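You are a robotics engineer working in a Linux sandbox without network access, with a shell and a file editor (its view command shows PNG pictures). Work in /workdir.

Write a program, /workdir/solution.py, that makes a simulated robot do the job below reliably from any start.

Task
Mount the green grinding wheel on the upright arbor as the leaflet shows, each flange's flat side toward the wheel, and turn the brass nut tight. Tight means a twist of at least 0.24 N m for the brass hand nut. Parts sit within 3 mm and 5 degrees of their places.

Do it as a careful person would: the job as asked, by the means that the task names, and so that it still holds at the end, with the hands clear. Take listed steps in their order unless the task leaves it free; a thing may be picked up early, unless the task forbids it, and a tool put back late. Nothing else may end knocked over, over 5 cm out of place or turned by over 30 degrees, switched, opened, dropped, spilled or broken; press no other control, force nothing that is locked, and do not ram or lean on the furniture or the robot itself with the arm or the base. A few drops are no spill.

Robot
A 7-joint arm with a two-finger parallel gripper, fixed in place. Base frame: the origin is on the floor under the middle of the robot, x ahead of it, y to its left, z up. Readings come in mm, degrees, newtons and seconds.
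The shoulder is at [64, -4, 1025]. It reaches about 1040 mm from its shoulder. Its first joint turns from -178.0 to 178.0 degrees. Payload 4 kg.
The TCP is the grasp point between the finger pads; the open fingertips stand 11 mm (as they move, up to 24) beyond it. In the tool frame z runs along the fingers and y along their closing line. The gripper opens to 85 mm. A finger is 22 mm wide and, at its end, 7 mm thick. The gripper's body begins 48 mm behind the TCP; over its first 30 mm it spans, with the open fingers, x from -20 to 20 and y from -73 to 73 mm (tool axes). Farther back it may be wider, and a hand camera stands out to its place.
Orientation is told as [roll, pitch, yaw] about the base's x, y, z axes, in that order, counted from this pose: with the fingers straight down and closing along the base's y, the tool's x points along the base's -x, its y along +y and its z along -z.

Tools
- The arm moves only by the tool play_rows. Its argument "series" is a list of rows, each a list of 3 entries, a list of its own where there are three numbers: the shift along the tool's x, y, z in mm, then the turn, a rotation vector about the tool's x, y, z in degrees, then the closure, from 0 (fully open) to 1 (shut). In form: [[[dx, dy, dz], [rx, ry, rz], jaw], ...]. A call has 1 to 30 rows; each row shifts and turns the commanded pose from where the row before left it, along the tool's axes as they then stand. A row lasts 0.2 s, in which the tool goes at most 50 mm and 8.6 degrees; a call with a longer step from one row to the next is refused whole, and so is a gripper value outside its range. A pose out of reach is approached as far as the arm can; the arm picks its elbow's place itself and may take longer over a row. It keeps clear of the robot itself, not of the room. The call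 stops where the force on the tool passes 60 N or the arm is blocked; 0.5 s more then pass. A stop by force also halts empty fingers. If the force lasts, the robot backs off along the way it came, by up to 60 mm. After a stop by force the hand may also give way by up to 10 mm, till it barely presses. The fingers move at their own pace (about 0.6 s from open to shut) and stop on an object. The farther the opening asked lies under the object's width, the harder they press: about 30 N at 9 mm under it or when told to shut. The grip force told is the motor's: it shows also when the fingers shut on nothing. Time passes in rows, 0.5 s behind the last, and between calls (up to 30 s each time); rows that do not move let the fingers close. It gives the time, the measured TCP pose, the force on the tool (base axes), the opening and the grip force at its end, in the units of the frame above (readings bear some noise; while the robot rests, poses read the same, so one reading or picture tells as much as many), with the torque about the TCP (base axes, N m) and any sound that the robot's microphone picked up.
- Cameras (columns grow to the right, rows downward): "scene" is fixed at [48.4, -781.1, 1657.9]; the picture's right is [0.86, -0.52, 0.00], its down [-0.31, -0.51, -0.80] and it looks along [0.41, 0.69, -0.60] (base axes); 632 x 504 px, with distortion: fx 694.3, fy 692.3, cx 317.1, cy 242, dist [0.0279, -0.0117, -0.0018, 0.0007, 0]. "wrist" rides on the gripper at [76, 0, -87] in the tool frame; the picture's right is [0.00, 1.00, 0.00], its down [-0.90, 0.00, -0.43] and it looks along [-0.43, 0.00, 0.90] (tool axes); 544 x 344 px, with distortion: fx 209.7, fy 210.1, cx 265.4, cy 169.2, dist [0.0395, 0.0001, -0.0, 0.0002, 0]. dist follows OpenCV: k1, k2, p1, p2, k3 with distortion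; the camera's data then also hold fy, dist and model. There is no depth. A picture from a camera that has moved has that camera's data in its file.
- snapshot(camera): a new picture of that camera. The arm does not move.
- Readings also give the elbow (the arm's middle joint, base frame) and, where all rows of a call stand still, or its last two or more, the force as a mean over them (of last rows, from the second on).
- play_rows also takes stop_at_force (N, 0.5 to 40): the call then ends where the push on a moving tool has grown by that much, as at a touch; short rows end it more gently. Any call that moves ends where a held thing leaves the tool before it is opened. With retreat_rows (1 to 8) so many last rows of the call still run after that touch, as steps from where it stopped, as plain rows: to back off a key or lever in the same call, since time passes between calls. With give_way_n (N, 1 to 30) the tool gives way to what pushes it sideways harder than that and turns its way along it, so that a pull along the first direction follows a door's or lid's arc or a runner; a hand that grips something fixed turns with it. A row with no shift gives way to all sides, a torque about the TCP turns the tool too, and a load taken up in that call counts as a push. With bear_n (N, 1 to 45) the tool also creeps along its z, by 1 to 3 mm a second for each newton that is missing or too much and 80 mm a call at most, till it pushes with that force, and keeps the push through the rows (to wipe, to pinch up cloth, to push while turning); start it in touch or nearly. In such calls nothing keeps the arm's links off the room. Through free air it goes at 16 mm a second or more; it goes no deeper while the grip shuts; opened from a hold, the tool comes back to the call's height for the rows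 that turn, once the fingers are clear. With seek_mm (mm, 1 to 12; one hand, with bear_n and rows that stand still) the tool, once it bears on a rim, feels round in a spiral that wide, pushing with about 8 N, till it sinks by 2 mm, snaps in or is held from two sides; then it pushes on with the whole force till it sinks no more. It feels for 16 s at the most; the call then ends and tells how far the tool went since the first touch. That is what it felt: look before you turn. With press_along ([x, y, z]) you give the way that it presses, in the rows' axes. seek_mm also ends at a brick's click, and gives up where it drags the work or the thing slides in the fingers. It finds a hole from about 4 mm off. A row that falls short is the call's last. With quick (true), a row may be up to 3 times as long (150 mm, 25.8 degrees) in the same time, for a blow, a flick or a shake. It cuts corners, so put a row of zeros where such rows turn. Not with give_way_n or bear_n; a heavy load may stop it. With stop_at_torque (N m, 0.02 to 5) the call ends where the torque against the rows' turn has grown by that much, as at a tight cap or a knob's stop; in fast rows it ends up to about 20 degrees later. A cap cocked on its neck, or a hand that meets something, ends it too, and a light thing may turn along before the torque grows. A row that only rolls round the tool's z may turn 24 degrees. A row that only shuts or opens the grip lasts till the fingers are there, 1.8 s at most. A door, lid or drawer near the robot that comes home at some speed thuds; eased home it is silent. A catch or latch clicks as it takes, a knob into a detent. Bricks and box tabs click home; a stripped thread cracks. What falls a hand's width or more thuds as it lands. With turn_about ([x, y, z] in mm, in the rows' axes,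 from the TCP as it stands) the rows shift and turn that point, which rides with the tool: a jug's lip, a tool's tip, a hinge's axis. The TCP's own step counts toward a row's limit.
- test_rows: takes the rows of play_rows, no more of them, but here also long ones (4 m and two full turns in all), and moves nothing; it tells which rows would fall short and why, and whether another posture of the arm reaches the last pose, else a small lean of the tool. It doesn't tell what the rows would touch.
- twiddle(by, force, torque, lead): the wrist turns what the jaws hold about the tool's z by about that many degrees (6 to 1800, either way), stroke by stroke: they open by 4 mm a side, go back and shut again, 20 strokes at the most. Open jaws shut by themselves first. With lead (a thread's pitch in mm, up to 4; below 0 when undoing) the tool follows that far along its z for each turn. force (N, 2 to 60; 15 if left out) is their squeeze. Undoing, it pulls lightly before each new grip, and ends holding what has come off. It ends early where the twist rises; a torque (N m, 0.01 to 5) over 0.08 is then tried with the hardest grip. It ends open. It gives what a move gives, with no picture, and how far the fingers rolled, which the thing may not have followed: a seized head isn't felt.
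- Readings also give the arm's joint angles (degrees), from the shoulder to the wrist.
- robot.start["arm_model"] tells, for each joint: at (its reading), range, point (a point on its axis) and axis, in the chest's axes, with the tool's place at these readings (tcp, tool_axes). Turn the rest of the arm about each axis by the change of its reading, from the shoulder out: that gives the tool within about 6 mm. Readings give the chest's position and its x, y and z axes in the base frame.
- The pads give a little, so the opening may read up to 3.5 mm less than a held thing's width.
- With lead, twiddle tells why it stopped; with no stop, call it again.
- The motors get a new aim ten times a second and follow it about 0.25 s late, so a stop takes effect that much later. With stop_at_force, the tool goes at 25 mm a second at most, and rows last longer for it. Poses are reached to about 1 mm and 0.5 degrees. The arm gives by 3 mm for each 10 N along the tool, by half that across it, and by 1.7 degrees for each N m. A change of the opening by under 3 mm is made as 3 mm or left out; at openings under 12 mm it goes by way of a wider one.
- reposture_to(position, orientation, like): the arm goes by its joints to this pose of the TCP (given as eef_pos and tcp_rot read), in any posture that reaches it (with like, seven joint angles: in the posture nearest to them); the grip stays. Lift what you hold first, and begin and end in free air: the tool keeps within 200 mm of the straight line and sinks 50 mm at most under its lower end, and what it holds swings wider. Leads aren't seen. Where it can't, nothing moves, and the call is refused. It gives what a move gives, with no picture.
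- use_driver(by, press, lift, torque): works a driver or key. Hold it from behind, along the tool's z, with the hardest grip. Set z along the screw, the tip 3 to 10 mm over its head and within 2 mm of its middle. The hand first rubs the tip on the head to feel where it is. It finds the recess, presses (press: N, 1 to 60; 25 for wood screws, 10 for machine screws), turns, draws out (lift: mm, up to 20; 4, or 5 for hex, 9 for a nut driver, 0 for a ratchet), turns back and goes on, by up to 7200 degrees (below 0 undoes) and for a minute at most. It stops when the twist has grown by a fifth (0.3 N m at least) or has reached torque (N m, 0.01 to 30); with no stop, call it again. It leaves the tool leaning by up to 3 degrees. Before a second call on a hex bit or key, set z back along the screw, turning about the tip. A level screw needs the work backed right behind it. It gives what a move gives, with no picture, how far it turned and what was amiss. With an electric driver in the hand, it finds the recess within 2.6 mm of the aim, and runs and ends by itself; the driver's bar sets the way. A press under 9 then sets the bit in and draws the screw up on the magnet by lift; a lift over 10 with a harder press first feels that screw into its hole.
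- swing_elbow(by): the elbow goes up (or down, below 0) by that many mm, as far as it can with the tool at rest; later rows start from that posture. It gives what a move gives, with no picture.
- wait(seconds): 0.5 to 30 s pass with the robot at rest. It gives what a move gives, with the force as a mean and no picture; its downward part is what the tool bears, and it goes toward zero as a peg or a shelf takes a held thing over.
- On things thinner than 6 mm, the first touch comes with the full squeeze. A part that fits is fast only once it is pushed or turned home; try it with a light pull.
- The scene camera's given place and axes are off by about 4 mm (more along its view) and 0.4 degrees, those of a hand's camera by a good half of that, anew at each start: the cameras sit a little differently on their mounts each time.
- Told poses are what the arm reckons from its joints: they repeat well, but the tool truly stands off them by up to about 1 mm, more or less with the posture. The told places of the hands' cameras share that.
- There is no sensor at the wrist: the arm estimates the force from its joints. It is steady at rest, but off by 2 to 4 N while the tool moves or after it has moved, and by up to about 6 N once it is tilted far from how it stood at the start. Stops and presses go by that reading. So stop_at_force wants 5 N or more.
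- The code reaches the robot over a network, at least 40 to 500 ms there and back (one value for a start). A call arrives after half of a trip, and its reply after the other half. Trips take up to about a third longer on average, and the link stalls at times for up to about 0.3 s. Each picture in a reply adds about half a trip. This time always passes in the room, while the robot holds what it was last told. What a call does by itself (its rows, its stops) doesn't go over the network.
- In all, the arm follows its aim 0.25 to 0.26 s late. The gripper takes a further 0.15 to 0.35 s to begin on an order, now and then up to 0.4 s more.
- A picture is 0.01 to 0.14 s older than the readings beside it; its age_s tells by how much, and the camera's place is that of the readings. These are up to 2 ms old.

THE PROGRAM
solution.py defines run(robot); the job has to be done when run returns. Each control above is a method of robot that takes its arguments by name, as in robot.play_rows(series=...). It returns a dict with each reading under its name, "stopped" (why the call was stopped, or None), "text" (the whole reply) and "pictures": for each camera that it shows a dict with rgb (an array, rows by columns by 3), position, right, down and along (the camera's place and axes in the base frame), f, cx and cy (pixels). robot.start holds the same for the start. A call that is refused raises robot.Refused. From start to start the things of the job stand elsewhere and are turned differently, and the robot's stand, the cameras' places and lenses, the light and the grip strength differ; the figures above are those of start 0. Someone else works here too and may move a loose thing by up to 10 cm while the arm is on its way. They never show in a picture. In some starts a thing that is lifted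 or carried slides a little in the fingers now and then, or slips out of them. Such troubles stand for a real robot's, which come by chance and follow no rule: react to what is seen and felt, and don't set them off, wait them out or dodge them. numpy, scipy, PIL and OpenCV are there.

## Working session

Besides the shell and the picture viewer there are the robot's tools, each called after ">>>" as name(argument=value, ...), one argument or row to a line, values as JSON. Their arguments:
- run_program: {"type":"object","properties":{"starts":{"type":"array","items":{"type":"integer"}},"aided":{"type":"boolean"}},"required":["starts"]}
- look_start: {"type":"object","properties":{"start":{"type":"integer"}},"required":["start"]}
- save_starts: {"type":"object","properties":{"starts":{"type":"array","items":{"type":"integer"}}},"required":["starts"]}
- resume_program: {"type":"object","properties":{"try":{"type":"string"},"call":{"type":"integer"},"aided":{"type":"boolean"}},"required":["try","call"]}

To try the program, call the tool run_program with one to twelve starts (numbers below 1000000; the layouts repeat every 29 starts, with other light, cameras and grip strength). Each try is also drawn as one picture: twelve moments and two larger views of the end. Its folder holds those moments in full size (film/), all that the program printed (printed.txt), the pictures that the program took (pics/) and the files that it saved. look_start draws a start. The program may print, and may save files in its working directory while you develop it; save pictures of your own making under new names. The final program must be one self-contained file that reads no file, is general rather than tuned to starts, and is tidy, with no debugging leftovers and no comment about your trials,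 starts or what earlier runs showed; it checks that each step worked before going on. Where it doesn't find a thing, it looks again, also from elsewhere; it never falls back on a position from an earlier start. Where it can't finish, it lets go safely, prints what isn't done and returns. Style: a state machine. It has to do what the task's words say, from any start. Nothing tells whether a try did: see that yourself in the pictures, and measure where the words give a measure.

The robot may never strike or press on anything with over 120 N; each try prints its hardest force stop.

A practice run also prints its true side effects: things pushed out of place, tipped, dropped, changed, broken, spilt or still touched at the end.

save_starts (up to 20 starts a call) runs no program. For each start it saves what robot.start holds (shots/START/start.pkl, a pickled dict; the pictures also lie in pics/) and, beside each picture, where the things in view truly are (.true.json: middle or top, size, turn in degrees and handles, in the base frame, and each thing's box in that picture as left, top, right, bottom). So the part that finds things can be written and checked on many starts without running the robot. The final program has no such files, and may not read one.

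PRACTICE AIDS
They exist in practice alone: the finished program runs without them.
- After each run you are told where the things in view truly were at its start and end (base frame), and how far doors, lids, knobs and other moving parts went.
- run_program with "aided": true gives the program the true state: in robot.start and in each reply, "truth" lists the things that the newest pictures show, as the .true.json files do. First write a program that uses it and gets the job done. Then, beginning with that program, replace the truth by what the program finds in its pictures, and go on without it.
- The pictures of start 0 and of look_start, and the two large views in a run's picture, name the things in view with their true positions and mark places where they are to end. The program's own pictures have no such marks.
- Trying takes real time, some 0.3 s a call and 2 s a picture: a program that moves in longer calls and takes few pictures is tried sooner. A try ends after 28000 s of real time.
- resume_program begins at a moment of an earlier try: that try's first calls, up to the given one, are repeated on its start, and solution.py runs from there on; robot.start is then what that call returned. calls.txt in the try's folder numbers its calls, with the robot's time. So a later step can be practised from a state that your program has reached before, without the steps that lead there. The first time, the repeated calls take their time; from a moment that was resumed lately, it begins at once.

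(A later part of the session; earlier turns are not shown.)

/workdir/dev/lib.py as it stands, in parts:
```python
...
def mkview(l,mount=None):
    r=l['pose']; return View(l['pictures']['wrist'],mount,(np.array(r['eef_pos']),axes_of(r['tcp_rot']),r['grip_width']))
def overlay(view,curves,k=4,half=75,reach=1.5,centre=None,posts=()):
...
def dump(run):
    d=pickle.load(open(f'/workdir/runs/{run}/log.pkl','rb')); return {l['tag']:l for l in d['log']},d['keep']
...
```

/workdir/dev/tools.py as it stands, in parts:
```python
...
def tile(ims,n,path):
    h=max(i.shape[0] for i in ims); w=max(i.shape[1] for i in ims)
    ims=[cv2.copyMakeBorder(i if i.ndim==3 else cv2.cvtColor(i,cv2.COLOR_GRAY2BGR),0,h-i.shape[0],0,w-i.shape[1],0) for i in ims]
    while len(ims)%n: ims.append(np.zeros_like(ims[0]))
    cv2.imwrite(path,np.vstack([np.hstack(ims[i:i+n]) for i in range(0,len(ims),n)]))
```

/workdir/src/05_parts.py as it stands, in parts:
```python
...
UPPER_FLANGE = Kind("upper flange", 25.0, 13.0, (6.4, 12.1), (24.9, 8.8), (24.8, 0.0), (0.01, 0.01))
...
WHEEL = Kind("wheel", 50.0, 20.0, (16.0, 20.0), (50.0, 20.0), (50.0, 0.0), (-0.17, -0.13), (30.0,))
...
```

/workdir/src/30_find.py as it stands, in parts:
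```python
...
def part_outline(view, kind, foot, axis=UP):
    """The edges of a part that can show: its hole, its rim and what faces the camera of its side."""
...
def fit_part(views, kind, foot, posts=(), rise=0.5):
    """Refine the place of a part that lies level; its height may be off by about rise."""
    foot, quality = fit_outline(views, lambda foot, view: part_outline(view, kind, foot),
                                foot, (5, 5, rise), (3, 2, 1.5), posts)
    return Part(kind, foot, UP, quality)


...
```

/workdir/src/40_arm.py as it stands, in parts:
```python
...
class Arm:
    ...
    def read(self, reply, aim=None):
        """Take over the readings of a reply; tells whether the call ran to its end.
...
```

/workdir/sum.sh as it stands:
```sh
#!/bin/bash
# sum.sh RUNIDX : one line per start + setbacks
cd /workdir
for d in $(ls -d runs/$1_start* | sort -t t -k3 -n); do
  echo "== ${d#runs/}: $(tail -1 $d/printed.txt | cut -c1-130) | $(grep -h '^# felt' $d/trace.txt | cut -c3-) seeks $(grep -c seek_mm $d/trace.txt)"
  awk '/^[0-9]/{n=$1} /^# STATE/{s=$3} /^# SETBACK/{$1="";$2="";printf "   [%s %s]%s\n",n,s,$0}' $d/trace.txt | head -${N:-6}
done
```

```bash
cd /workdir; N=12 ./sum.sh 016 | cut -c1-150; grep -h truth runs/015_start[67]/trace.txt | grep -E 'wheel \[|prop'; sed -n '/STATE pinch_wheel/,$p' runs/015_start6/trace.txt | head -40 | cut -c1-170
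```

```text
== 016_start9: Stopped: the lower flange is out of reach. Not mounted: lower flange, blotter, bush, wheel, blotter, upper flange, nut. |  seeks 0
   [23 grasp]  the lower flange is out of reach
   [30 grasp]  the lower flange is out of reach
   [37 grasp]  the lower flange is out of reach
   [45 grasp]  the lower flange is out of reach
   [52 grasp]  the lower flange is out of reach
   [59 grasp]  the lower flange is out of reach
   [66 grasp]  the lower flange is out of reach
   [73 grasp]  the lower flange is out of reach
   [80 grasp]  the lower flange is out of reach
== 016_start10: The wheel is mounted and the nut is tight. | felt 5 4 seeks 0
   [133 grasp]  the upper flange has been moved
   [168 carry]  the nut has slipped
   [172 inspect]  the nut is not on the arbor
== 016_start11: Stopped: the upper flange is out of reach. Not mounted: upper flange, nut. |  seeks 1
   [83 insert]  the bush does not go on
   [152 grasp]  the upper flange is out of reach
   [158 choose]  the upper flange is not to be seen
   [165 grasp]  the upper flange is out of reach
   [173 grasp]  the upper flange is out of reach
   [180 grasp]  the upper flange is out of reach
   [187 grasp]  the upper flange is out of reach
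   [194 grasp]  the upper flange is out of reach
   [201 grasp]  the upper flange is out of reach
   [209 grasp]  the upper flange is out of reach
== 016_start12: Stopped: the nut is out of reach. Not mounted: nut. |  seeks 0
   [159 grasp]  the nut is out of reach
   [166 grasp]  the nut is out of reach
   [173 grasp]  the nut is out of reach
   [180 grasp]  the nut is out of reach
   [187 grasp]  the nut is out of reach
   [194 grasp]  the nut is out of reach
   [201 grasp]  the nut is out of reach
   [208 grasp]  the nut is out of reach
   [215 grasp]  the nut is out of reach
== 016_start13: The wheel is mounted and the nut is tight. | felt 2 4 seeks 1
== 016_start14: The wheel is mounted and the nut is tight. | felt 5 4 seeks 1
   [81 insert]  the bush does not go on
   [97 pinch_wheel]  the wheel has been moved
   [105 inspect]  the wheel is not on the arbor
   [116 pinch_wheel]  the wheel has been moved
   [124 inspect]  the wheel is not on the arbor
== 016_start15: The wheel is mounted and the nut is tight. | felt 2 7 seeks 0
   [25 grasp]  the lower flange has been moved
== 016_start16: Stopped: the upper flange is not to be seen. Not mounted: upper flange, nut. |  seeks 1
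   [147 grasp]  the upper flange has been moved
   [154 choose]  the upper flange is not to be seen
   [160 choose]  the upper flange is not to be seen
   [166 choose]  the upper flange is not to be seen
   [172 choose]  the upper flange is not to be seen
   [178 choose]  the upper flange is not to be seen
   [184 choose]  the upper flange is not to be seen
   [190 choose]  the upper flange is not to be seen
   [196 choose]  the upper flange is not to be seen
== 016_start17: The wheel is mounted and the nut is tight. | felt 3 4 seeks 0
== 016_start18: Stopped: the upper flange is out of reach. Not mounted: upper flange, nut. |  seeks 1
   [62 align]  the blotter has slipped
   [67 inspect]  the blotter is not on the arbor
   [180 grasp]  the upper flange is out of reach
   [187 grasp]  the upper flange is out of reach
   [194 grasp]  the upper flange is out of reach
   [202 grasp]  the upper flange is out of reach
   [209 grasp]  the upper flange is out of reach
   [216 grasp]  the upper flange is out of reach
   [223 grasp]  the upper flange is out of reach
   [230 grasp]  the upper flange is out of reach
   [237 grasp]  the upper flange is out of reach
== 016_start19: The wheel is mounted and the nut is tight. | felt 2 4 seeks 0
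   [55 align]  the blotter has slipped
   [60 inspect]  the blotter is not on the arbor
   [83 align]  the blotter has slipped
   [88 inspect]  the blotter is not on the arbor
== 016_start20: Stopped: the lower flange is out of reach. Not mounted: lower flange, blotter, bush, wheel, blotter, upper flange, nut. |  seeks 0
   [23 grasp]  the lower flange is out of reach
   [30 grasp]  the lower flange is out of reach
   [37 grasp]  the lower flange is out of reach
   [45 grasp]  the lower flange is out of reach
   [52 grasp]  the lower flange is out of reach
   [59 grasp]  the lower flange is out of reach
   [66 grasp]  the lower flange is out of reach
   [73 grasp]  the lower flange is out of reach
   [80 grasp]  the lower flange is out of reach
    truth green grinding wheel [591.0, -61.0, 780.0] tilt 0
    truth round wooden prop [591.0, -61.0, 755.0] tilt 0
    truth green grinding wheel [563.0, 103.0, 889.0] tilt 1
    truth green grinding wheel [585.0, 132.0, 889.0] tilt 1
    truth green grinding wheel [581.0, 136.0, 848.0] tilt 1
    truth green grinding wheel [585.0, 130.0, 814.0] tilt 0
    truth green grinding wheel [620.0, -133.0, 780.0] tilt 0
    truth round wooden prop [620.0, -133.0, 755.0] tilt 0
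    truth green grinding wheel [697.0, 47.0, 887.0] tilt 1
    truth green grinding wheel [681.0, 77.0, 886.0] tilt 0
    truth green grinding wheel [686.0, 80.0, 846.0] tilt 0
    truth green grinding wheel [685.0, 80.0, 814.0] tilt 0
# STATE pinch_wheel
86 play_rows 4  t135.5 p[584.5, 128.1, 1072.7] r[-0.3, 0.0, 89.8] F[0.4, -0.3, -0.2] w36.3 g0.1 J[28, 33, 30, 59, -16, 91, -93] 
# plan 0.80 -40 -40 1
87 reposture_to 0  t148.6 p[530.0, -11.5, 1047.3] r[68.0, 0.0, -130.2] F[1.2, 1.1, 0.2] w36.3 g0.1 J[36, 18, 1, 128, -90, -63, 127] 
88 test_rows every row is in reach
89 play_rows 5 {'stop_at_force': 10} t157.0 p[529.9, -12.1, 857.7] r[68.0, 0.0, -129.9] F[-0.1, 0.6, 1.1] w36.3 g0.0 J[35, 52, 1, 133, -72, -68, 85] 
90 snap wrist
# again <wheel [588.13 -60.52 772.49] q0.20> [-0.34 0.32 0.40]
# SETBACK the wheel has been moved
# STATE leave_wheel
91 play_rows 2  t158.7 p[529.8, -12.1, 857.6] r[67.9, 0.0, -129.9] F[-0.1, 0.4, 1.2] w32.4 g0.0 J[35, 51, 1, 133, -72, -68, 85] {'mean force': [-0.16, 0.51, 0.99]}
92 play_rows 3  t159.9 p[507.8, 6.7, 857.9] r[67.9, 0.0, -129.8] F[0.8, 0.9, 0.9] w32.4 g0.1 J[39, 52, -1, 134, -77, -70, 84] 
93 play_rows 6  t161.8 p[508.4, 6.0, 1090.5] r[67.8, 0.1, -129.8] F[0.9, 1.4, -0.3] w32.4 g0.0 J[39, 11, -1, 126, -98, -67, 136] 
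94 reposture_to 0  t173.9 p[487.2, 104.7, 1089.8] r[0.1, -0.1, 103.9] F[1.5, 1.0, 1.1] w32.4 g0.0 J[16, 18, 3, 77, -1, 85, -89] 
# STATE inspect
95 play_rows 5  t175.6 p[584.7, 129.6, 908.2] r[0.1, -0.1, 90.2] F[-0.6, -0.4, 1.2] w84.9 g0.4 J[16, 38, 4, 78, -3, 64, -101] 
96 snap wrist
# seated <wheel [584.69 129.21 804.49] q0.21> [0.39 0.37 -0.55]
97 play_rows 7  t177.9 p[584.3, 128.4, 907.5] r[0.1, -0.1, 140.1] F[-0.8, -1.1, 0.6] w84.9 g0.2 J[9, 38, -8, 78, 5, 64, -58] 
98 snap wrist
# seated <wheel [585.11 127.77 804.94] q0.22> [0.81 -1.07 -0.11]
# SETBACK the wheel is not on the arbor
# STATE survey
99 play_rows 18  t182.5 p[496.7, 259.3, 1040.3] r[0.3, -0.1, -90.1] F[0.3, -1.0, -0.1] w84.9 g0.1 J[8, 34, -43, 70, 23, 85, 42] 
100 snap wrist
101 play_rows 12  t185.7 p[466.9, 118.2, 1041.5] r[-0.1, 0.1, -180.0] F[1.1, 0.7, 0.4] w84.9 g0.0 J[-1, 18, -23, 87, 7, 76, -23] 
102 snap wrist
103 play_rows 12  t189.0 p[497.8, -51.1, 1041.9] r[0.0, -0.1, 89.8] F[-0.3, 0.0, -1.2] w84.9 g0.0 J[-8, 19, -2, 84, 1, 77, -84] 
104 snap wrist
# stock (<blotter [398.60 230.07 760.78] q0.75> <nut [431.83 -86.02 741.42] q0.69> <upper flange [618.68 271.00 740.01] q0.59> <wheel [588.75 -60.45 771.95] q0.54>) (([51
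# STATE choose
# STATE pinch_wheel
105 play_rows 1  t201.2 p[497.1, -51.1, 1071.2] r[-0.1, 0.0, 90.0] F[-0.2, 0.3, -0.4] w36.3 g0.1 J[-8, 18, -2, 80, 1, 82, -84] 
# plan 0.80 -40 -40 1
106 reposture_to 0  t214.3 p[530.2, -11.1, 1047.6] r[68.1, 0.1, -130.2] F[0.8, 0.6, 0.6] w36.3 g0.0 J[35, 18, 1, 128, -90, -63, 126] 
107 test_rows every row is in reach
108 play_rows 5 {'stop_at_force': 10} t222.7 p[530.3, -11.8, 857.0] r[68.1, 0.1, -130.2] F[0.8, 0.2, 1.1] w36.0 g0.0 J[35, 52, 1, 133, -73, -69, 85] 
109 snap wrist
# again <wheel [589.37 -61.97 767.30] q0.68> [0.63 -1.52 -4.65]
# tint wheel [-0.15 -0.12]
```

```bash
cd /workdir && W=165; export W; grep -n 'STATE grasp' runs/016_start19/trace.txt | head -5; sed -n '/^4[0-9] /,/^62 /p' runs/016_start19/trace.txt | sed -e 's/play_rows/P/; s/stop_at_force/SF/; s/, / /g; s/ J\[[^]]*\]//' | cut -c1-150 | head -60
```

```text
40:# STATE grasp
84:# STATE grasp
127:# STATE grasp
174:# STATE grasp
218:# STATE grasp
40 P 4  t91.0 p[735.2 128.5 907.1] r[0.1 0.2 90.1] F[1.0 -1.4 -0.8] w61.6 g0.0 
41 P 1  t92.3 p[735.2 129.0 908.4] r[0.1 0.2 90.1] F[1.1 -1.4 -0.5] w85.1 g0.1 
42 snap wrist
    truth wheel flange [735.0 129.0 796.0] tilt 180
# seated <lower flange [735.81 128.22 792.15] q0.81> [0.49 -0.82 0.80]
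# tint lower flange [0.02 0.01]
# STATE choose
# STATE grasp
43 P 3  t94.9 p[629.7 119.3 907.7] r[-0.1 0.1 91.6] F[-0.2 -1.1 0.3] w66.3 g0.1 
44 snap wrist
# again <blotter [627.80 119.34 758.74] q0.96> [-0.71 -0.03 -0.23]
# tint blotter [0.99 -0.17]
45 P 3 {'SF': 10} t101.2 p[627.7 119.5 788.8] r[-0.1 0.1 91.6] F[-0.3 -2.6 -0.5] w66.3 g0.0 
46 snap wrist
# again <blotter [627.86 119.00 759.44] q0.94> [0.06 -0.34 0.70]
# tint blotter [1.00 -0.20]
47 snap wrist
# again <blotter [627.86 119.05 759.39] q0.94> [-0.00 0.05 -0.04]
# tint blotter [1.02 -0.20]
48 P 2 {'SF': 10} t103.5 p[626.9 119.6 777.6] r[-0.1 0.1 91.6] F[0.7 -1.8 0.2] w66.3 g0.1 
49 P 2  t104.9 p[626.9 119.6 777.9] r[-0.1 0.1 91.6] F[0.8 -1.7 0.1] w53.6 g0.6 {'mean force': [0.68 -1.79 0.19]}
50 P 2  t106.4 p[626.9 119.6 777.9] r[-0.1 0.1 91.6] F[0.7 -1.7 0.1] w57.6 g0.1 {'mean force': [0.68 -1.79 0.16]}
51 P 2  t107.6 p[626.9 119.6 778.1] r[-0.2 0.1 91.6] F[0.7 -1.8 0.8] w53.2 g1.9 {'mean force': [0.58 -1.82 0.41]}
# STATE carry
52 P 7  t109.6 p[626.9 118.8 907.5] r[-0.2 0.1 91.6] F[0.1 -2.4 -0.6] w52.4 g0.1 
53 P 4  t111.3 p[735.5 129.7 907.6] r[-0.1 -0.2 89.9] F[-1.9 -2.3 0.7] w52.4 g0.0 
# STATE align
54 P 1  t112.9 p[735.0 129.3 889.8] r[-0.1 -0.2 89.9] F[0.3 -2.7 -0.7] w52.4 g0.0 
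55 snap wrist
# held blotter ([-0.79 -0.79 -0.10 0.01 0.01] 0.20) ([1.58 0.34 7.69 2.20 0.01] 0.30)
# SETBACK the blotter has slipped
# STATE after_slip
# STATE inspect
56 P 1  t114.8 p[735.0 129.4 908.5] r[-0.1 -0.2 89.9] F[-0.6 -3.2 -0.4] w52.4 g0.1 
57 P 1  t116.0 p[735.6 128.6 907.5] r[-0.1 -0.2 89.9] F[-0.5 -3.1 0.2] w85.1 g0.0 
58 snap wrist
# seated <blotter [736.00 134.02 789.54] q0.84> [0.68 4.98 -14.82]
59 P 7  t118.4 p[735.7 129.1 908.8] r[0.0 -0.1 139.8] F[1.0 -0.6 -0.8] w85.1 g0.1 
60 snap wrist
# seated <blotter [731.67 131.87 788.02] q0.95> [-3.65 2.83 -16.33]
# SETBACK the blotter is not on the arbor
# STATE survey
61 P 18  t122.8 p[647.3 259.1 1042.0] r[0.2 0.3 -90.2] F[-0.9 -3.5 -1.3] w85.1 g0.1 
62 snap wrist
```

```bash
cd /workdir && cat > seg.sh <<'E'
#!/bin/bash
# seg.sh RUN fromcall tocall
awk -v a=$2 -v b=$3 '/^[0-9]/{n=$1} n>=a && n<=b' runs/$1/trace.txt | sed -e 's/play_rows/P/; s/stop_at_force/SF/; s/, / /g; s/ J\[[^]]*\]//; s/{.mean force[^}]*}//' | cut -c1-${W:-160}
E
chmod +x seg.sh; ./seg.sh 016_start18 52 64; echo; ./seg.sh 016_start10 163 176; echo; ./seg.sh 016_start11 66 92
```

```text
52 P 2  t106.8 p[587.3 236.8 777.9] r[0.2 -0.1 -24.1] F[-0.6 -1.1 1.3] w57.1 g0.0 
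53 P 2  t108.0 p[587.3 236.8 777.9] r[0.2 -0.1 -24.1] F[-0.5 -1.1 1.3] w52.0 g0.0 
54 P 2  t109.2 p[587.3 236.8 777.9] r[0.2 -0.1 -24.1] F[-0.5 -1.1 1.2] w56.1 g0.1 
55 P 2  t110.5 p[587.3 236.8 777.9] r[0.2 -0.1 -24.1] F[-0.6 -1.1 1.3] w52.0 g0.0 
56 P 2  t112.0 p[587.3 236.8 777.9] r[0.2 -0.1 -24.1] F[-0.5 -1.0 1.2] w56.1 g0.0 
57 P 2  t113.5 p[587.4 236.9 778.3] r[0.2 -0.1 -24.1] F[-0.4 -1.1 1.9] w51.7 g1.3 
# STATE carry
58 P 7  t115.5 p[587.4 237.1 907.7] r[0.2 -0.2 -24.1] F[0.9 -1.3 1.3] w51.3 g0.1 
59 P 30  t122.2 p[676.1 230.4 906.9] r[-0.1 0.0 112.3] F[-0.1 0.7 2.8] w51.3 g0.0 
60 P 3  t123.4 p[685.0 230.3 908.4] r[-0.1 -0.1 90.2] F[-0.3 0.5 1.5] w51.3 g0.2 
# STATE align
61 P 1  t124.2 p[685.2 228.8 890.0] r[-0.2 -0.1 90.2] F[0.7 -0.6 2.3] w51.3 g0.0 
62 snap wrist
# held blotter ([0.78 -0.04 0.03 -0.17 0.01] 0.11) ([4.97 0.26 -0.14 -1.50 -0.00] 0.20)
# SETBACK the blotter has slipped
# STATE after_slip
# STATE inspect
63 P 1  t125.6 p[684.8 228.6 907.1] r[-0.1 0.0 90.2] F[0.1 -0.9 1.0] w51.3 g0.0 
64 P 1  t127.0 p[684.9 230.1 907.8] r[-0.1 -0.1 90.2] F[0.2 -1.7 0.5] w85.3 g0.1 

163 P 3 {'SF': 10} t306.6 p[573.2 -68.3 795.5] r[0.0 0.0 72.2] F[-0.3 0.2 -0.2] w46.3 g0.1 
164 snap wrist
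# again <nut [573.78 -67.72 739.71] q0.73> [0.51 0.63 0.07]
# tint nut [0.33 -1.22]
165 snap wrist
# again <nut [573.49 -67.87 739.87] q0.69> [-0.29 -0.15 0.16]
# tint nut [0.33 -1.19]
166 P 2 {'SF': 10} t309.4 p[573.3 -67.5 769.4] r[0.0 0.0 72.2] F[-0.9 -0.5 -0.6] w46.3 g0.0 
167 P 2  t310.8 p[573.3 -67.5 769.5] r[0.0 0.0 72.2] F[-0.4 -0.6 -0.8] w34.1 g39.5 
# STATE carry
168 P 7  t313.0 p[574.4 -67.5 907.0] r[0.0 0.0 72.2] F[1.0 -0.5 0.4] w24.5 g0.1 {'stopped': 'stopped in row 7: the held thing left the tool; the commanded pose 
# SETBACK the nut has slipped
# STATE after_slip
# STATE inspect
169 P 3  t314.7 p[584.6 32.0 906.6] r[0.1 0.1 90.0] F[-0.1 -2.1 -0.5] w85.2 g0.0 
170 snap wrist
    truth brass hand nut [579.0 -71.0 748.0] tilt 0
# seated <nut [585.00 30.45 840.27] q0.35> [0.27 -1.26 2.28]
171 P 7  t316.9 p[584.4 31.5 906.9] r[0.1 0.1 139.8] F[0.8 0.0 -0.8] w85.2 g0.0 
172 snap wrist
# seated <nut [585.10 31.30 837.46] q0.40> [0.38 -0.40 -0.53]
# SETBACK the nut is not on the arbor
# STATE survey
173 P 18  t321.2 p[497.9 162.3 1040.1] r[0.0 -0.2 -90.1] F[0.0 -0.7 -0.8] w85.2 g0.0 
174 snap wrist
175 P 12  t324.3 p[466.6 21.8 1039.6] r[-0.1 0.2 179.9] F[-0.6 0.1 -0.9] w85.2 g0.1 
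176 snap wrist

66 P 5  t119.7 p[748.7 -47.4 905.6] r[0.2 -0.4 76.0] F[-0.3 -0.4 -0.9] w43.2 g0.0 
67 snap wrist
# again <bush [751.54 -48.25 742.87] q0.88> [2.06 -0.20 -0.43]
# tint bush [-0.47 0.55]
68 P 3 {'SF': 10} t125.3 p[751.3 -49.1 802.0] r[0.2 -0.2 76.0] F[1.5 -0.1 1.6] w43.2 g0.0 
69 snap wrist
# again <bush [751.80 -47.70 741.23] q0.81> [0.26 0.55 -1.64]
# tint bush [-0.59 0.58]
70 snap wrist
# again <bush [751.79 -47.70 741.39] q0.84> [-0.01 0.00 0.16]
# tint bush [-0.58 0.58]
71 P 2 {'SF': 10} t127.5 p[752.0 -47.5 769.8] r[0.2 -0.2 75.9] F[-1.5 0.7 3.9] w43.2 g0.1 
72 P 2  t128.9 p[752.0 -47.5 770.8] r[0.1 -0.2 76.0] F[-1.2 0.0 1.5] w30.8 g33.4 
# STATE carry
73 P 7  t131.0 p[751.4 -47.8 905.7] r[0.2 -0.2 75.9] F[-0.7 -1.2 -1.3] w30.8 g33.2 
74 P 7  t133.0 p[735.7 132.7 905.5] r[0.2 -0.1 89.7] F[-1.0 -3.5 -1.7] w30.8 g33.4 
# STATE align
75 P 1  t133.9 p[734.4 132.9 899.8] r[0.2 -0.2 89.7] F[-1.2 -0.2 -0.3] w30.8 g33.1 
76 snap wrist
    truth reducing bush [734.0 132.0 878.0] tilt 0
# held bush ([0.21 -0.08 0.67 -1.62 -0.25] 0.75) ([-0.94 -0.07 2.24 -2.38 -0.02] 0.76)
# tint bush [-0.65 0.59]
# arbor [0.07 -0.44 1.21] 0.86
77 P 1  t135.1 p[735.2 131.9 894.4] r[0.2 -0.2 89.6] F[-1.9 -0.7 1.2] w30.8 g33.1 
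78 P 1  t135.9 p[734.7 132.8 892.2] r[0.2 -0.2 89.7] F[0.9 -1.6 1.0] w30.8 g33.5 
79 P 1  t136.9 p[734.6 131.3 889.5] r[0.2 -0.2 89.6] F[-0.6 -1.2 0.9] w30.8 g33.3 
80 P 1  t137.7 p[733.7 132.4 888.3] r[0.2 -0.2 89.7] F[-0.6 0.0 1.2] w30.8 g33.5 
# STATE insert
# gap 55.16 [-0.85 0.31]
81 P 6 {'SF': 6} t139.7 p[734.6 131.3 864.8] r[0.2 -0.2 89.7] F[0.5 -1.8 0.9] w30.8 g33.6 {'stopped': "stopped in row 4: the force on the tool changed by as muc
# gap 31.66 [0.05 -0.79]
82 snap wrist
    truth reducing bush [735.0 130.0 843.0] tilt 0
# held bush ([-0.36 0.01 0.36 0.47 -0.12] 0.70) ([-1.42 -0.01 1.33 7.06 0.03] 0.83)
# tint bush [-0.65 0.60]
# gap 30.38 [0.06 -0.51]
# gap 30.38 [0.06 -0.51]
83 P 4  t141.5 p[734.3 132.7 900.9] r[0.2 -0.2 89.6] F[-0.7 0.3 -0.4] w30.8 g33.1 
# SETBACK the bush does not go on
# STATE align
84 P 1  t142.3 p[735.0 131.7 900.9] r[0.2 -0.2 89.6] F[-1.3 0.4 -1.2] w30.8 g33.7 
85 snap wrist
    truth reducing bush [735.0 131.0 879.0] tilt 0
# held bush ([-0.10 -0.03 0.27 -0.50 -0.06] 0.71) ([0.72 -0.00 -0.40 -7.41 -0.15] 0.74)
# tint bush [-0.67 0.61]
86 P 2  t143.6 p[734.6 129.0 901.5] r[-0.1 -5.1 89.7] F[-1.7 -1.1 1.4] w30.8 g33.4 
87 snap wrist
# held bush ([-0.02 0.51 0.33 -0.47 -0.12] 0.64) ([0.06 0.45 0.71 -7.20 -0.05] 0.78)
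# tint bush [-0.66 0.61]
88 P 2  t145.0 p[734.4 132.2 901.7] r[0.0 2.0 89.7] F[0.8 -1.1 -0.7] w30.8 g33.9 
89 snap wrist
# held bush ([-0.04 -0.39 -0.21 0.50 0.04] 0.78) ([-0.12 -0.46 -0.47 7.17 0.04] 0.67)
# tint bush [-0.68 0.60]
# arbor [0.19 -0.79 0.94] 0.90
90 P 1  t146.2 p[734.5 132.5 897.1] r[0.0 2.0 89.7] F[-0.8 -0.8 1.6] w30.8 g33.7 
91 P 1  t147.0 p[734.3 130.9 894.2] r[0.0 2.0 89.7] F[-1.4 -0.3 0.7] w30.8 g33.1 
92 P 1  t147.8 p[735.1 131.6 892.9] r[0.0 2.1 89.7] F[-0.3 -1.0 -0.9] w30.8 g33.8 
```

```bash
cd /workdir && cat > dev/t_blot.py <<'E'
import re,glob,sys
for f in sorted(sum((glob.glob(f'/workdir/runs/{r}_start*/trace.txt') for r in sys.argv[1:]),[])):
    L=open(f).read().split('\n'); i=0; out=[]; on=False
    for l in L:
        if l.startswith('# again <blotter'): on=True; seq=[]
        elif on and l.startswith('# STATE'):
            s=l.split()[2]
            if s=='carry': seq.append('|')
            elif s in('release','after_slip','survey'): print(f.split('/')[3],' '.join(seq),s); on=False
        elif on and l[:1].isdigit() and 'play_rows' in l:
            m=re.search(r' w([\d.]+) g([\d.]+)',l); w=float(m[1])
            if w<55.3: seq.append(f'{m[1]}/{m[2]}')
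E
python3 dev/t_blot.py 015 016 | cut -c1-190; grep -h 'truth paper' runs/016_start1[89]/trace.txt
```

```text
015_start0 53.2/0.1 53.2/0.1 53.2/2.4 | 53.2/2.5 53.2/2.2 53.2/2.3 53.2/2.5 53.2/3.0 53.2/2.6 53.2/3.0 53.2/2.0 release
015_start0 54.0/1.3 | 54.0/1.6 54.0/1.5 54.0/1.2 54.0/1.6 54.0/1.6 54.0/2.0 54.0/1.5 54.0/2.0 release
015_start4 54.1/2.1 | 54.1/1.8 54.1/1.8 54.1/2.7 54.1/2.4 54.1/2.0 54.1/2.1 54.1/1.9 54.1/2.5 release
015_start4 53.1/0.0 53.1/0.1 52.8/2.5 | 52.8/3.0 52.8/1.9 52.8/2.4 52.8/2.6 52.8/2.4 52.8/2.6 52.8/2.6 52.8/2.0 release
015_start5 54.0/1.5 | 54.0/1.7 54.0/1.6 54.0/1.9 54.0/1.0 54.0/1.5 54.0/1.3 54.0/1.6 54.0/1.6 release
015_start5 53.2/0.0 53.2/0.1 52.8/2.4 | 52.8/2.2 52.8/2.3 52.8/2.1 52.8/2.3 52.8/2.9 52.8/2.4 52.8/2.4 52.8/2.4 release
015_start6 54.0/0.0 53.1/0.9 54.0/33.0 | 54.0/32.4 54.0/31.8 54.0/32.9 54.0/32.6 54.0/33.7 54.0/32.5 54.0/32.7 54.0/32.6 release
015_start6 53.1/0.0 53.1/0.1 51.9/0.0 51.9/0.1 51.9/3.0 | 51.9/3.0 51.9/3.2 51.9/3.0 51.9/2.9 51.9/2.9 51.9/3.1 51.9/2.8 51.9/3.1 release
015_start7 53.6/0.4 53.6/2.2 | 53.6/1.6 53.6/2.2 53.6/1.9 53.6/2.4 53.6/2.4 53.6/2.3 53.6/1.9 53.6/2.6 release
015_start7 53.2/0.0 53.2/0.1 52.8/0.8 52.8/2.2 | 52.8/2.3 52.8/2.2 52.8/1.8 52.8/2.1 52.8/2.3 52.8/2.1 52.8/1.6 52.8/1.5 release
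015_start8 53.6/0.7 53.6/3.9 | 53.6/3.5 53.6/2.9 53.6/3.7 53.6/3.6 53.6/2.7 53.6/3.2 53.6/3.0 53.6/3.3 release
015_start8 53.6/1.7 | 53.6/2.0 53.6/1.2 53.6/2.0 53.6/2.0 53.6/1.4 53.6/1.9 53.6/2.4 53.6/1.7 release
016_start10 53.5/1.3 | 53.5/1.3 53.5/1.4 53.5/1.5 53.5/1.3 53.5/1.8 53.5/1.5 53.5/1.3 53.3/0.0 release
016_start10 54.0/2.4 | 54.0/2.3 54.0/2.5 54.0/2.6 54.0/2.7 54.0/2.1 54.0/2.7 54.0/2.7 54.0/2.7 release
016_start11 53.2/0.0 53.2/0.0 53.2/2.6 | 53.2/2.7 53.2/2.2 53.2/2.1 53.2/2.6 53.2/2.6 53.2/2.4 53.2/2.8 53.2/2.5 release
016_start11 53.6/1.0 54.0/1.2 54.0/35.9 | 54.0/35.8 54.0/35.9 54.0/36.1 54.0/36.5 54.0/36.3 54.0/35.8 54.0/36.3 54.0/36.1 release
016_start12 53.2/0.3 53.2/0.2 53.2/2.9 | 53.2/2.3 53.2/2.2 53.2/2.8 53.2/2.5 53.2/2.9 53.2/2.8 53.2/3.2 53.2/2.4 release
016_start12 53.2/0.1 53.2/0.0 53.2/2.9 | 53.2/3.1 53.2/2.8 53.2/2.9 53.2/2.8 53.2/2.8 53.2/3.3 53.2/3.1 53.2/2.7 release
016_start13 54.0/0.1 52.9/0.0 52.9/0.1 52.1/0.2 52.1/2.3 | 52.1/2.7 52.1/2.4 52.1/2.8 52.1/2.0 52.1/2.2 52.1/2.4 52.1/2.0 52.1/2.2 release
016_start13 53.2/0.1 53.2/0.1 52.4/0.0 52.4/0.1 52.4/2.0 | 52.4/2.1 52.4/1.7 52.4/2.3 52.4/1.8 52.4/2.0 52.4/2.0 52.4/2.3 52.4/2.4 release
016_start14 54.0/0.1 53.6/2.1 | 53.6/1.5 53.6/1.9 53.6/1.8 53.6/2.1 53.6/1.9 53.6/2.3 53.6/1.9 53.6/1.5 release
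016_start14 53.2/0.0 53.2/0.1 52.8/1.3 | 52.8/1.8 52.8/1.7 52.8/2.3 52.8/2.0 52.8/1.5 52.8/1.8 52.8/1.8 52.8/1.5 release
016_start15 53.6/1.4 | 53.6/1.1 53.6/0.8 53.6/1.7 53.6/1.2 53.6/1.0 53.6/1.0 53.6/1.2 53.6/0.6 release
016_start15 54.0/1.3 | 54.0/1.2 54.0/1.1 54.0/1.2 54.0/0.7 54.0/1.0 54.0/1.7 54.0/1.3 54.0/0.4 release
016_start16 53.9/0.1 53.2/0.4 53.2/1.9 | 53.2/2.2 53.2/1.7 53.2/1.8 53.2/1.8 53.2/2.4 53.2/2.3 53.2/2.0 53.2/1.9 release
016_start16 53.2/0.0 53.2/0.0 52.8/0.9 52.8/2.7 | 52.8/2.6 52.8/2.3 52.8/2.3 52.8/2.0 52.8/2.5 52.8/2.0 52.8/2.4 52.8/2.2 release
016_start17 53.5/1.0 53.5/2.6 | 53.5/2.0 53.5/2.6 53.5/2.6 53.5/2.2 53.5/2.7 53.5/2.3 53.5/2.3 53.5/2.6 release
016_start17 53.5/0.6 53.5/2.6 | 53.5/2.5 53.5/2.9 53.5/2.8 53.5/2.6 53.5/2.8 53.5/2.4 53.5/2.8 53.5/2.9 release
016_start18 54.1/0.0 52.7/0.0 52.0/0.0 52.0/0.0 51.7/1.3 | 51.3/0.1 51.3/0.0 51.3/0.2 51.3/0.0 after_slip
016_start18 53.0/0.3 53.0/0.0 53.0/1.8 | 53.0/1.8 53.0/1.7 53.0/1.8 53.0/2.0 53.0/1.3 53.0/1.6 53.0/1.8 53.0/1.2 release
016_start18 53.0/0.1 53.0/0.2 52.4/0.1 52.4/0.0 52.0/1.0 55.1/0.0 52.0/1.3 | 52.0/1.6 52.0/2.0 52.0/2.4 52.0/1.9 52.0/1.9 52.0/2.5 52.0/2.3 52.0/2.1 52.0/2.3 release
016_start19 53.6/0.6 53.2/1.9 | 52.4/0.1 52.4/0.0 52.4/0.0 after_slip
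016_start19 53.6/0.4 53.2/0.5 52.8/1.2 53.2/2.5 | 52.1/0.0 51.7/0.1 51.7/0.0 after_slip
016_start19 53.6/0.4 53.6/0.0 53.6/2.1 | 53.6/1.8 53.6/1.4 53.6/2.0 53.6/2.1 53.6/1.9 53.6/2.0 53.6/1.4 53.6/1.6 release
016_start19 53.2/0.2 53.2/0.0 53.2/1.7 | 53.2/1.7 53.2/1.5 53.2/1.6 53.2/1.7 53.2/1.9 53.2/2.0 53.2/1.5 53.2/1.6 release
    truth paper blotter [607.0, 324.0, 758.0] tilt 0
    truth paper blotter [586.0, 236.0, 758.0] tilt 0
    truth paper blotter [685.0, 228.0, 871.0] tilt 0
    truth paper blotter [685.0, 230.0, 803.0] tilt 0
    truth paper blotter [685.0, 230.0, 824.0] tilt 0
    truth paper blotter [624.0, 210.0, 758.0] tilt 0
    truth paper blotter [627.0, 120.0, 758.0] tilt 0
    truth paper blotter [736.0, 131.0, 871.0] tilt 0
    truth paper blotter [735.0, 130.0, 803.0] tilt 0
    truth paper blotter [735.0, 128.0, 871.0] tilt 0
    truth paper blotter [735.0, 129.0, 824.0] tilt 0
```

```bash
cd /workdir && ./seg.sh 016_start14 72 84; grep -h -E '^# (stock|again <wheel|plan)|truth green' runs/016_start14/trace.txt | cut -c1-420; grep -h -E '^# (stock|again <upper)|truth wheel' runs/016_start16/trace.txt | cut -c1-330 | head; cat dev/tools.py
```

```text
72 P 24  t130.4 p[685.1 78.7 905.1] r[0.4 0.1 89.8] F[1.5 -1.5 -0.3] w30.0 g31.2 
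# STATE align
73 P 1  t131.1 p[685.3 77.9 899.4] r[0.3 0.1 89.9] F[1.3 -1.7 0.4] w30.0 g30.6 
74 snap wrist
    truth reducing bush [685.0 77.0 880.0] tilt 1
# held bush ([1.57 -0.22 0.24 2.37 -0.27] 0.52) ([1.20 0.45 1.42 -1.66 -0.02] 0.79)
# tint bush [-0.59 0.57]
# arbor [-0.02 0.18 0.95] 0.93
75 P 1  t132.2 p[686.0 79.9 894.4] r[0.4 0.1 89.9] F[1.0 -1.7 0.4] w30.0 g30.5 
76 P 1  t133.0 p[685.2 79.8 893.1] r[0.3 0.1 89.9] F[0.9 -1.3 0.7] w30.0 g31.2 
77 P 1  t133.7 p[684.9 79.6 890.3] r[0.4 0.1 89.9] F[1.0 -1.2 0.6] w30.0 g31.0 
78 P 1  t134.5 p[685.8 79.1 889.3] r[0.4 0.1 89.9] F[1.0 -0.9 0.3] w30.0 g30.9 
# STATE insert
# gap 55.24 [0.22 -0.47]
79 P 6 {'SF': 6} t135.7 p[686.2 79.9 884.4] r[0.4 0.1 89.9] F[1.0 -0.5 0.7] w30.0 g31.3 {'stopped': "stopped in row 2: the force on the tool changed by as much 
# gap 50.34 [0.62 0.33]
80 snap wrist
    truth reducing bush [686.0 79.0 864.0] tilt 1
# held bush ([0.23 -0.37 0.24 0.58 0.01] 0.78) ([-0.24 -0.39 0.89 1.02 0.14] 0.76)
# tint bush [-0.61 0.56]
# gap 50.10 [0.98 0.00]
# gap 50.10 [0.98 0.00]
81 P 2  t137.0 p[685.7 78.9 900.6] r[0.4 0.1 89.9] F[0.8 -1.7 -0.6] w30.0 g31.0 
# SETBACK the bush does not go on
# STATE align
82 P 1  t137.8 p[685.1 80.6 901.7] r[0.4 0.1 89.9] F[0.6 -1.7 -0.7] w30.0 g31.4 
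83 snap wrist
    truth reducing bush [685.0 80.0 882.0] tilt 1
# held bush ([0.09 -0.04 0.03 -0.29 0.01] 0.77) ([-0.63 -0.02 0.95 0.65 0.16] 0.69)
# tint bush [-0.61 0.57]
# arbor [0.30 -0.38 0.64] 0.95
84 P 1  t138.8 p[685.6 78.4 895.7] r[0.4 0.1 89.9] F[0.7 -1.3 0.0] w30.0 g30.8 
    truth green grinding wheel [681.0, -122.0, 780.0] tilt 0
# stock (<blotter [541.42 69.74 756.72] q0.82> <blotter [505.10 -12.41 756.52] q0.79> <bush [620.49 -36.80 739.73] q0.78> <nut [499.23 274.50 737.49] q0.75> <lower flange [599.68 312.82 738.06] q0.72> <upper flange [627.58 196.19 738.71] q0.69> <wheel [678.00 -120.56 770.05] q0.52>) (([616.33 -263.93 739.58] 4 739.58 771.58 (67.50 123.00) 90.00) ([601.33 -271.43 739.58] 4 739.58 771.58 (60.00 108.00) 90.00))
# plan 0.60 -20 -25 -1
# again <wheel [676.04 -120.26 772.17] q0.35> [-1.95 0.30 2.12]
# stock (<blotter [505.20 -13.04 756.76] q0.90> <wheel [679.34 -124.15 769.27] q0.74> <nut [499.24 273.84 737.69] q0.73> <upper flange [627.86 196.89 737.43] q0.65>) (([616.93 -274.43 739.58] 4 739.58 771.58 (72.00 123.00) 90.00) ([601.93 -272.93 739.58] 4 739.58 771.58 (58.50 108.00) 90.00))
# plan 0.60 -20 -25 -1
# again <wheel [676.84 -124.24 772.07] q0.29> [-2.50 -0.10 2.79]
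# stock (<blotter [505.22 -13.19 757.14] q0.81> <wheel [679.42 -124.07 769.79] q0.74> <nut [498.82 273.59 737.76] q0.73> <upper flange [628.08 196.10 738.12] q0.63>) (([615.43 -268.43 739.58] 4 739.58 771.58 (124.50 69.00) -0.00) ([579.43 -272.93 739.58] 4 739.58 771.58 (58.50 85.50) 90.00))
# plan 0.60 -20 -25 -1
# again <wheel [682.25 -123.10 770.17] q0.61> [2.83 0.97 0.38]
# again <wheel [684.88 -123.17 770.19] q0.59> [2.64 -0.07 0.02]
    truth green grinding wheel [667.0, 48.0, 886.0] tilt 0
    truth green grinding wheel [682.0, 80.0, 885.0] tilt 0
    truth green grinding wheel [681.0, 80.0, 843.0] tilt 0
    truth green grinding wheel [685.0, 79.0, 814.0] tilt 0
    truth wheel flange [594.0, 448.0, 746.0] tilt 180
    truth wheel flange [680.0, 318.0, 747.0] tilt 0
# stock (<blotter [534.01 234.74 759.37] q0.81> <blotter [523.72 323.84 759.00] q0.80> <nut [471.28 112.17 740.37] q0.74> <lower flange [593.95 447.22 740.10] q0.67> <bush [546.89 -67.72 740.79] q0.67> <wheel [567.91 29.13 769.85] q0.61> <upper flange [678.60 318.58 739.46] q0.56> <nut [799.29 63.96 740.49] q0.53>) (([622.28 -16
    truth wheel flange [686.0, 181.0, 878.0] tilt 180
    truth wheel flange [685.0, 180.0, 796.0] tilt 180
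# again <upper flange [679.34 318.70 738.50] q0.68> [0.73 0.12 -0.96]
    truth wheel flange [723.0, 370.0, 747.0] tilt 0
# again <upper flange [679.01 318.75 738.52] q0.10> [-0.32 0.05 0.02]
# stock (<nut [471.43 111.54 741.15] q0.69> <nut [797.37 63.27 740.50] q0.51>) (([624.34 -162.37 740.71] 4 740.71 772.71 (61.50 124.50) 90.00) ([607.72 -165.64 740.71] 4 740.71 772.71 (110.18 56.75) 2.49))
# stock (<nut [471.07 111.65 740.92] q0.68>) (([624.34 -177.37 740.71] 4 740.71 772.71 (73.50 124.50) 90.00) ([607.84 -169.87 740.71] 4 740.71 772.71 (57.00 111.00) 90.00) ([619.84 -139.87 740.71] 4 740.71 772.71 (15.00 123.00) 90.00))
import sys, json, glob, pickle, os
sys.path.insert(0,'/workdir/dev')
from base import *
def load(path):
    c=json.load(open(path.replace('.png','.json')))
    for k in ('position','right','down','along','dist'): c[k]=np.array(c[k],float)
    c['rgb']=cv2.imread(path)[...,::-1].copy(); return c
def crop(c, x0,y0,x1,y1,k=6, curves=(), gain=1.0):
    im=cv2.resize(np.clip(c['rgb'][y0:y1,x0:x1,::-1]*float(gain),0,255).astype(np.uint8),None,fx=k,fy=k,interpolation=cv2.INTER_CUBIC)
    for P in curves:
        uv=(proj(c,P)-[x0-.5,y0-.5])*k-.5
        for q in uv: cv2.circle(im,(int(round(q[0])),int(round(q[1]))),1,(0,255,255),-1)
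    return im
def circ(c,r,n=36):
    t=np.linspace(0,2*np.pi,n,endpoint=False); return np.array(c,float)+r*np.stack([np.cos(t),np.sin(t),0*t],1)
def side(c, o, n, w, z0, z1, k=6, gain=1.0):
    """rectify on the vertical plane through o with horizontal axis n; 10 mm ticks"""
    s,z=np.meshgrid(np.arange(-w,w,1/k),np.arange(z1,z0,-1/k))
    P=np.stack([o[0]+s*n[0],o[1]+s*n[1],z],-1)
    uv=proj(c,P).astype(np.float32)
    im=cv2.remap(np.clip(c['rgb'][...,::-1]*float(gain),0,255).astype(np.uint8),uv[...,0],uv[...,1],cv2.INTER_CUBIC)
    for zz in range(int(z0),int(z1),10):
        y=int((z1-zz)*k); cv2.line(im,(0,y),(20,y),(0,255,255)); cv2.putText(im,str(zz),(22,y+4),0,.4,(0,255,255))
    for ss in range(-int(w)//10*10,int(w),10):
        x=int((ss+w)*k); cv2.line(im,(x,0),(x,15),(0,255,255))
    return im
def top(c,o,w,k=6,gain=1.0):
    x,y=np.meshgrid(np.arange(-w,w,1/k),np.arange(-w,w,1/k),indexing='ij')
    uv=proj(c,np.stack([o[0]+x,o[1]+y,0*x+o[2]],-1)).astype(np.float32)
    im=cv2.remap(np.clip(c['rgb'][...,::-1]*float(gain),0,255).astype(np.uint8),uv[...,0],uv[...,1],cv2.INTER_CUBIC)
    for ss in range(-int(w)//10*10,int(w),10):
        x=int((ss+w)*k); cv2.line(im,(x,0),(x,15),(0,255,255)); cv2.line(im,(0,x),(15,x),(0,255,255))
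    return im
def tile(ims,n,path):
    h=max(i.shape[0] for i in ims); w=max(i.shape[1] for i in ims)
    ims=[cv2.copyMakeBorder(i if i.ndim==3 else cv2.cvtColor(i,cv2.COLOR_GRAY2BGR),0,h-i.shape[0],0,w-i.shape[1],0) for i in ims]
    while len(ims)%n: ims.append(np.zeros_like(ims[0]))
    cv2.imwrite(path,np.vstack([np.hstack(ims[i:i+n]) for i in range(0,len(ims),n)]))
```

```bash
cd /workdir && cat > dev/t_v.py <<'E'
from lib import *
ims=[]
S,K=dump('016_start14'); m=K['cal'][0]; print(sorted(S)[:40], m)
w=np.array([681,-122,770.])
for t in [k for k in sorted(S) if S[k]['state'] in('measure_arbor',)][:3]+[k for k in sorted(S) if S[k]['state']=='pinch_wheel'][-3:]:
    v=mkview(S[t],m); p=fit_part([v],WHEEL,w,(),1); print(t,p.foot,p.quality)
    ims.append(overlay(v,part_outline(v,WHEEL,w),k=2,half=110))
S,K=dump('016_start16'); m=K['cal'][0]
w=np.array([723,370,740.])
for t in [k for k in sorted(S) if S[k]['state']=='survey'][:3]:
    v=mkview(S[t],m); p=fit_part([v],UPPER_FLANGE,w,(),1); print(t,p.foot,p.quality)
    ims.append(overlay(v,part_outline(v,UPPER_FLANGE,w),k=4,half=55))
tile(ims,3,'/workdir/pics/v.png')
E
cd dev && python3 t_v.py
```

```text
[2, 4, 6, 8, 10, 12, 14, 16, 18, 20, 23, 25, 26, 32, 41, 43, 45, 46, 54, 63, 65, 67, 68, 74, 80, 83, 92, 97, 103, 105, 107, 109, 111, 116, 122, 124, 126, 128, 130, 135] [ 0.03  0.42  2.85 -0.02  0.19  0.45]
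4 [ 677.93 -123.49  767.99] 0.8314570966107503
6 [ 678.88 -124.55  769.48] 0.8403557243068898
8 [ 680.48 -123.6   767.25] 0.7098763706783127
116 [ 683.35 -122.61  768.96] 0.647843856000179
135 [ 683.31 -122.65  769.13] 0.6592835361982667
137 [ 684.48 -123.09  769.71] 0.5930318766804903
150 [725.36 370.39 738.62] 0.3339240024022812
152 [721.29 369.66 740.62] 0.757217173497606
154 [720.84 367.45 741.92] 0.8033722065494553
```

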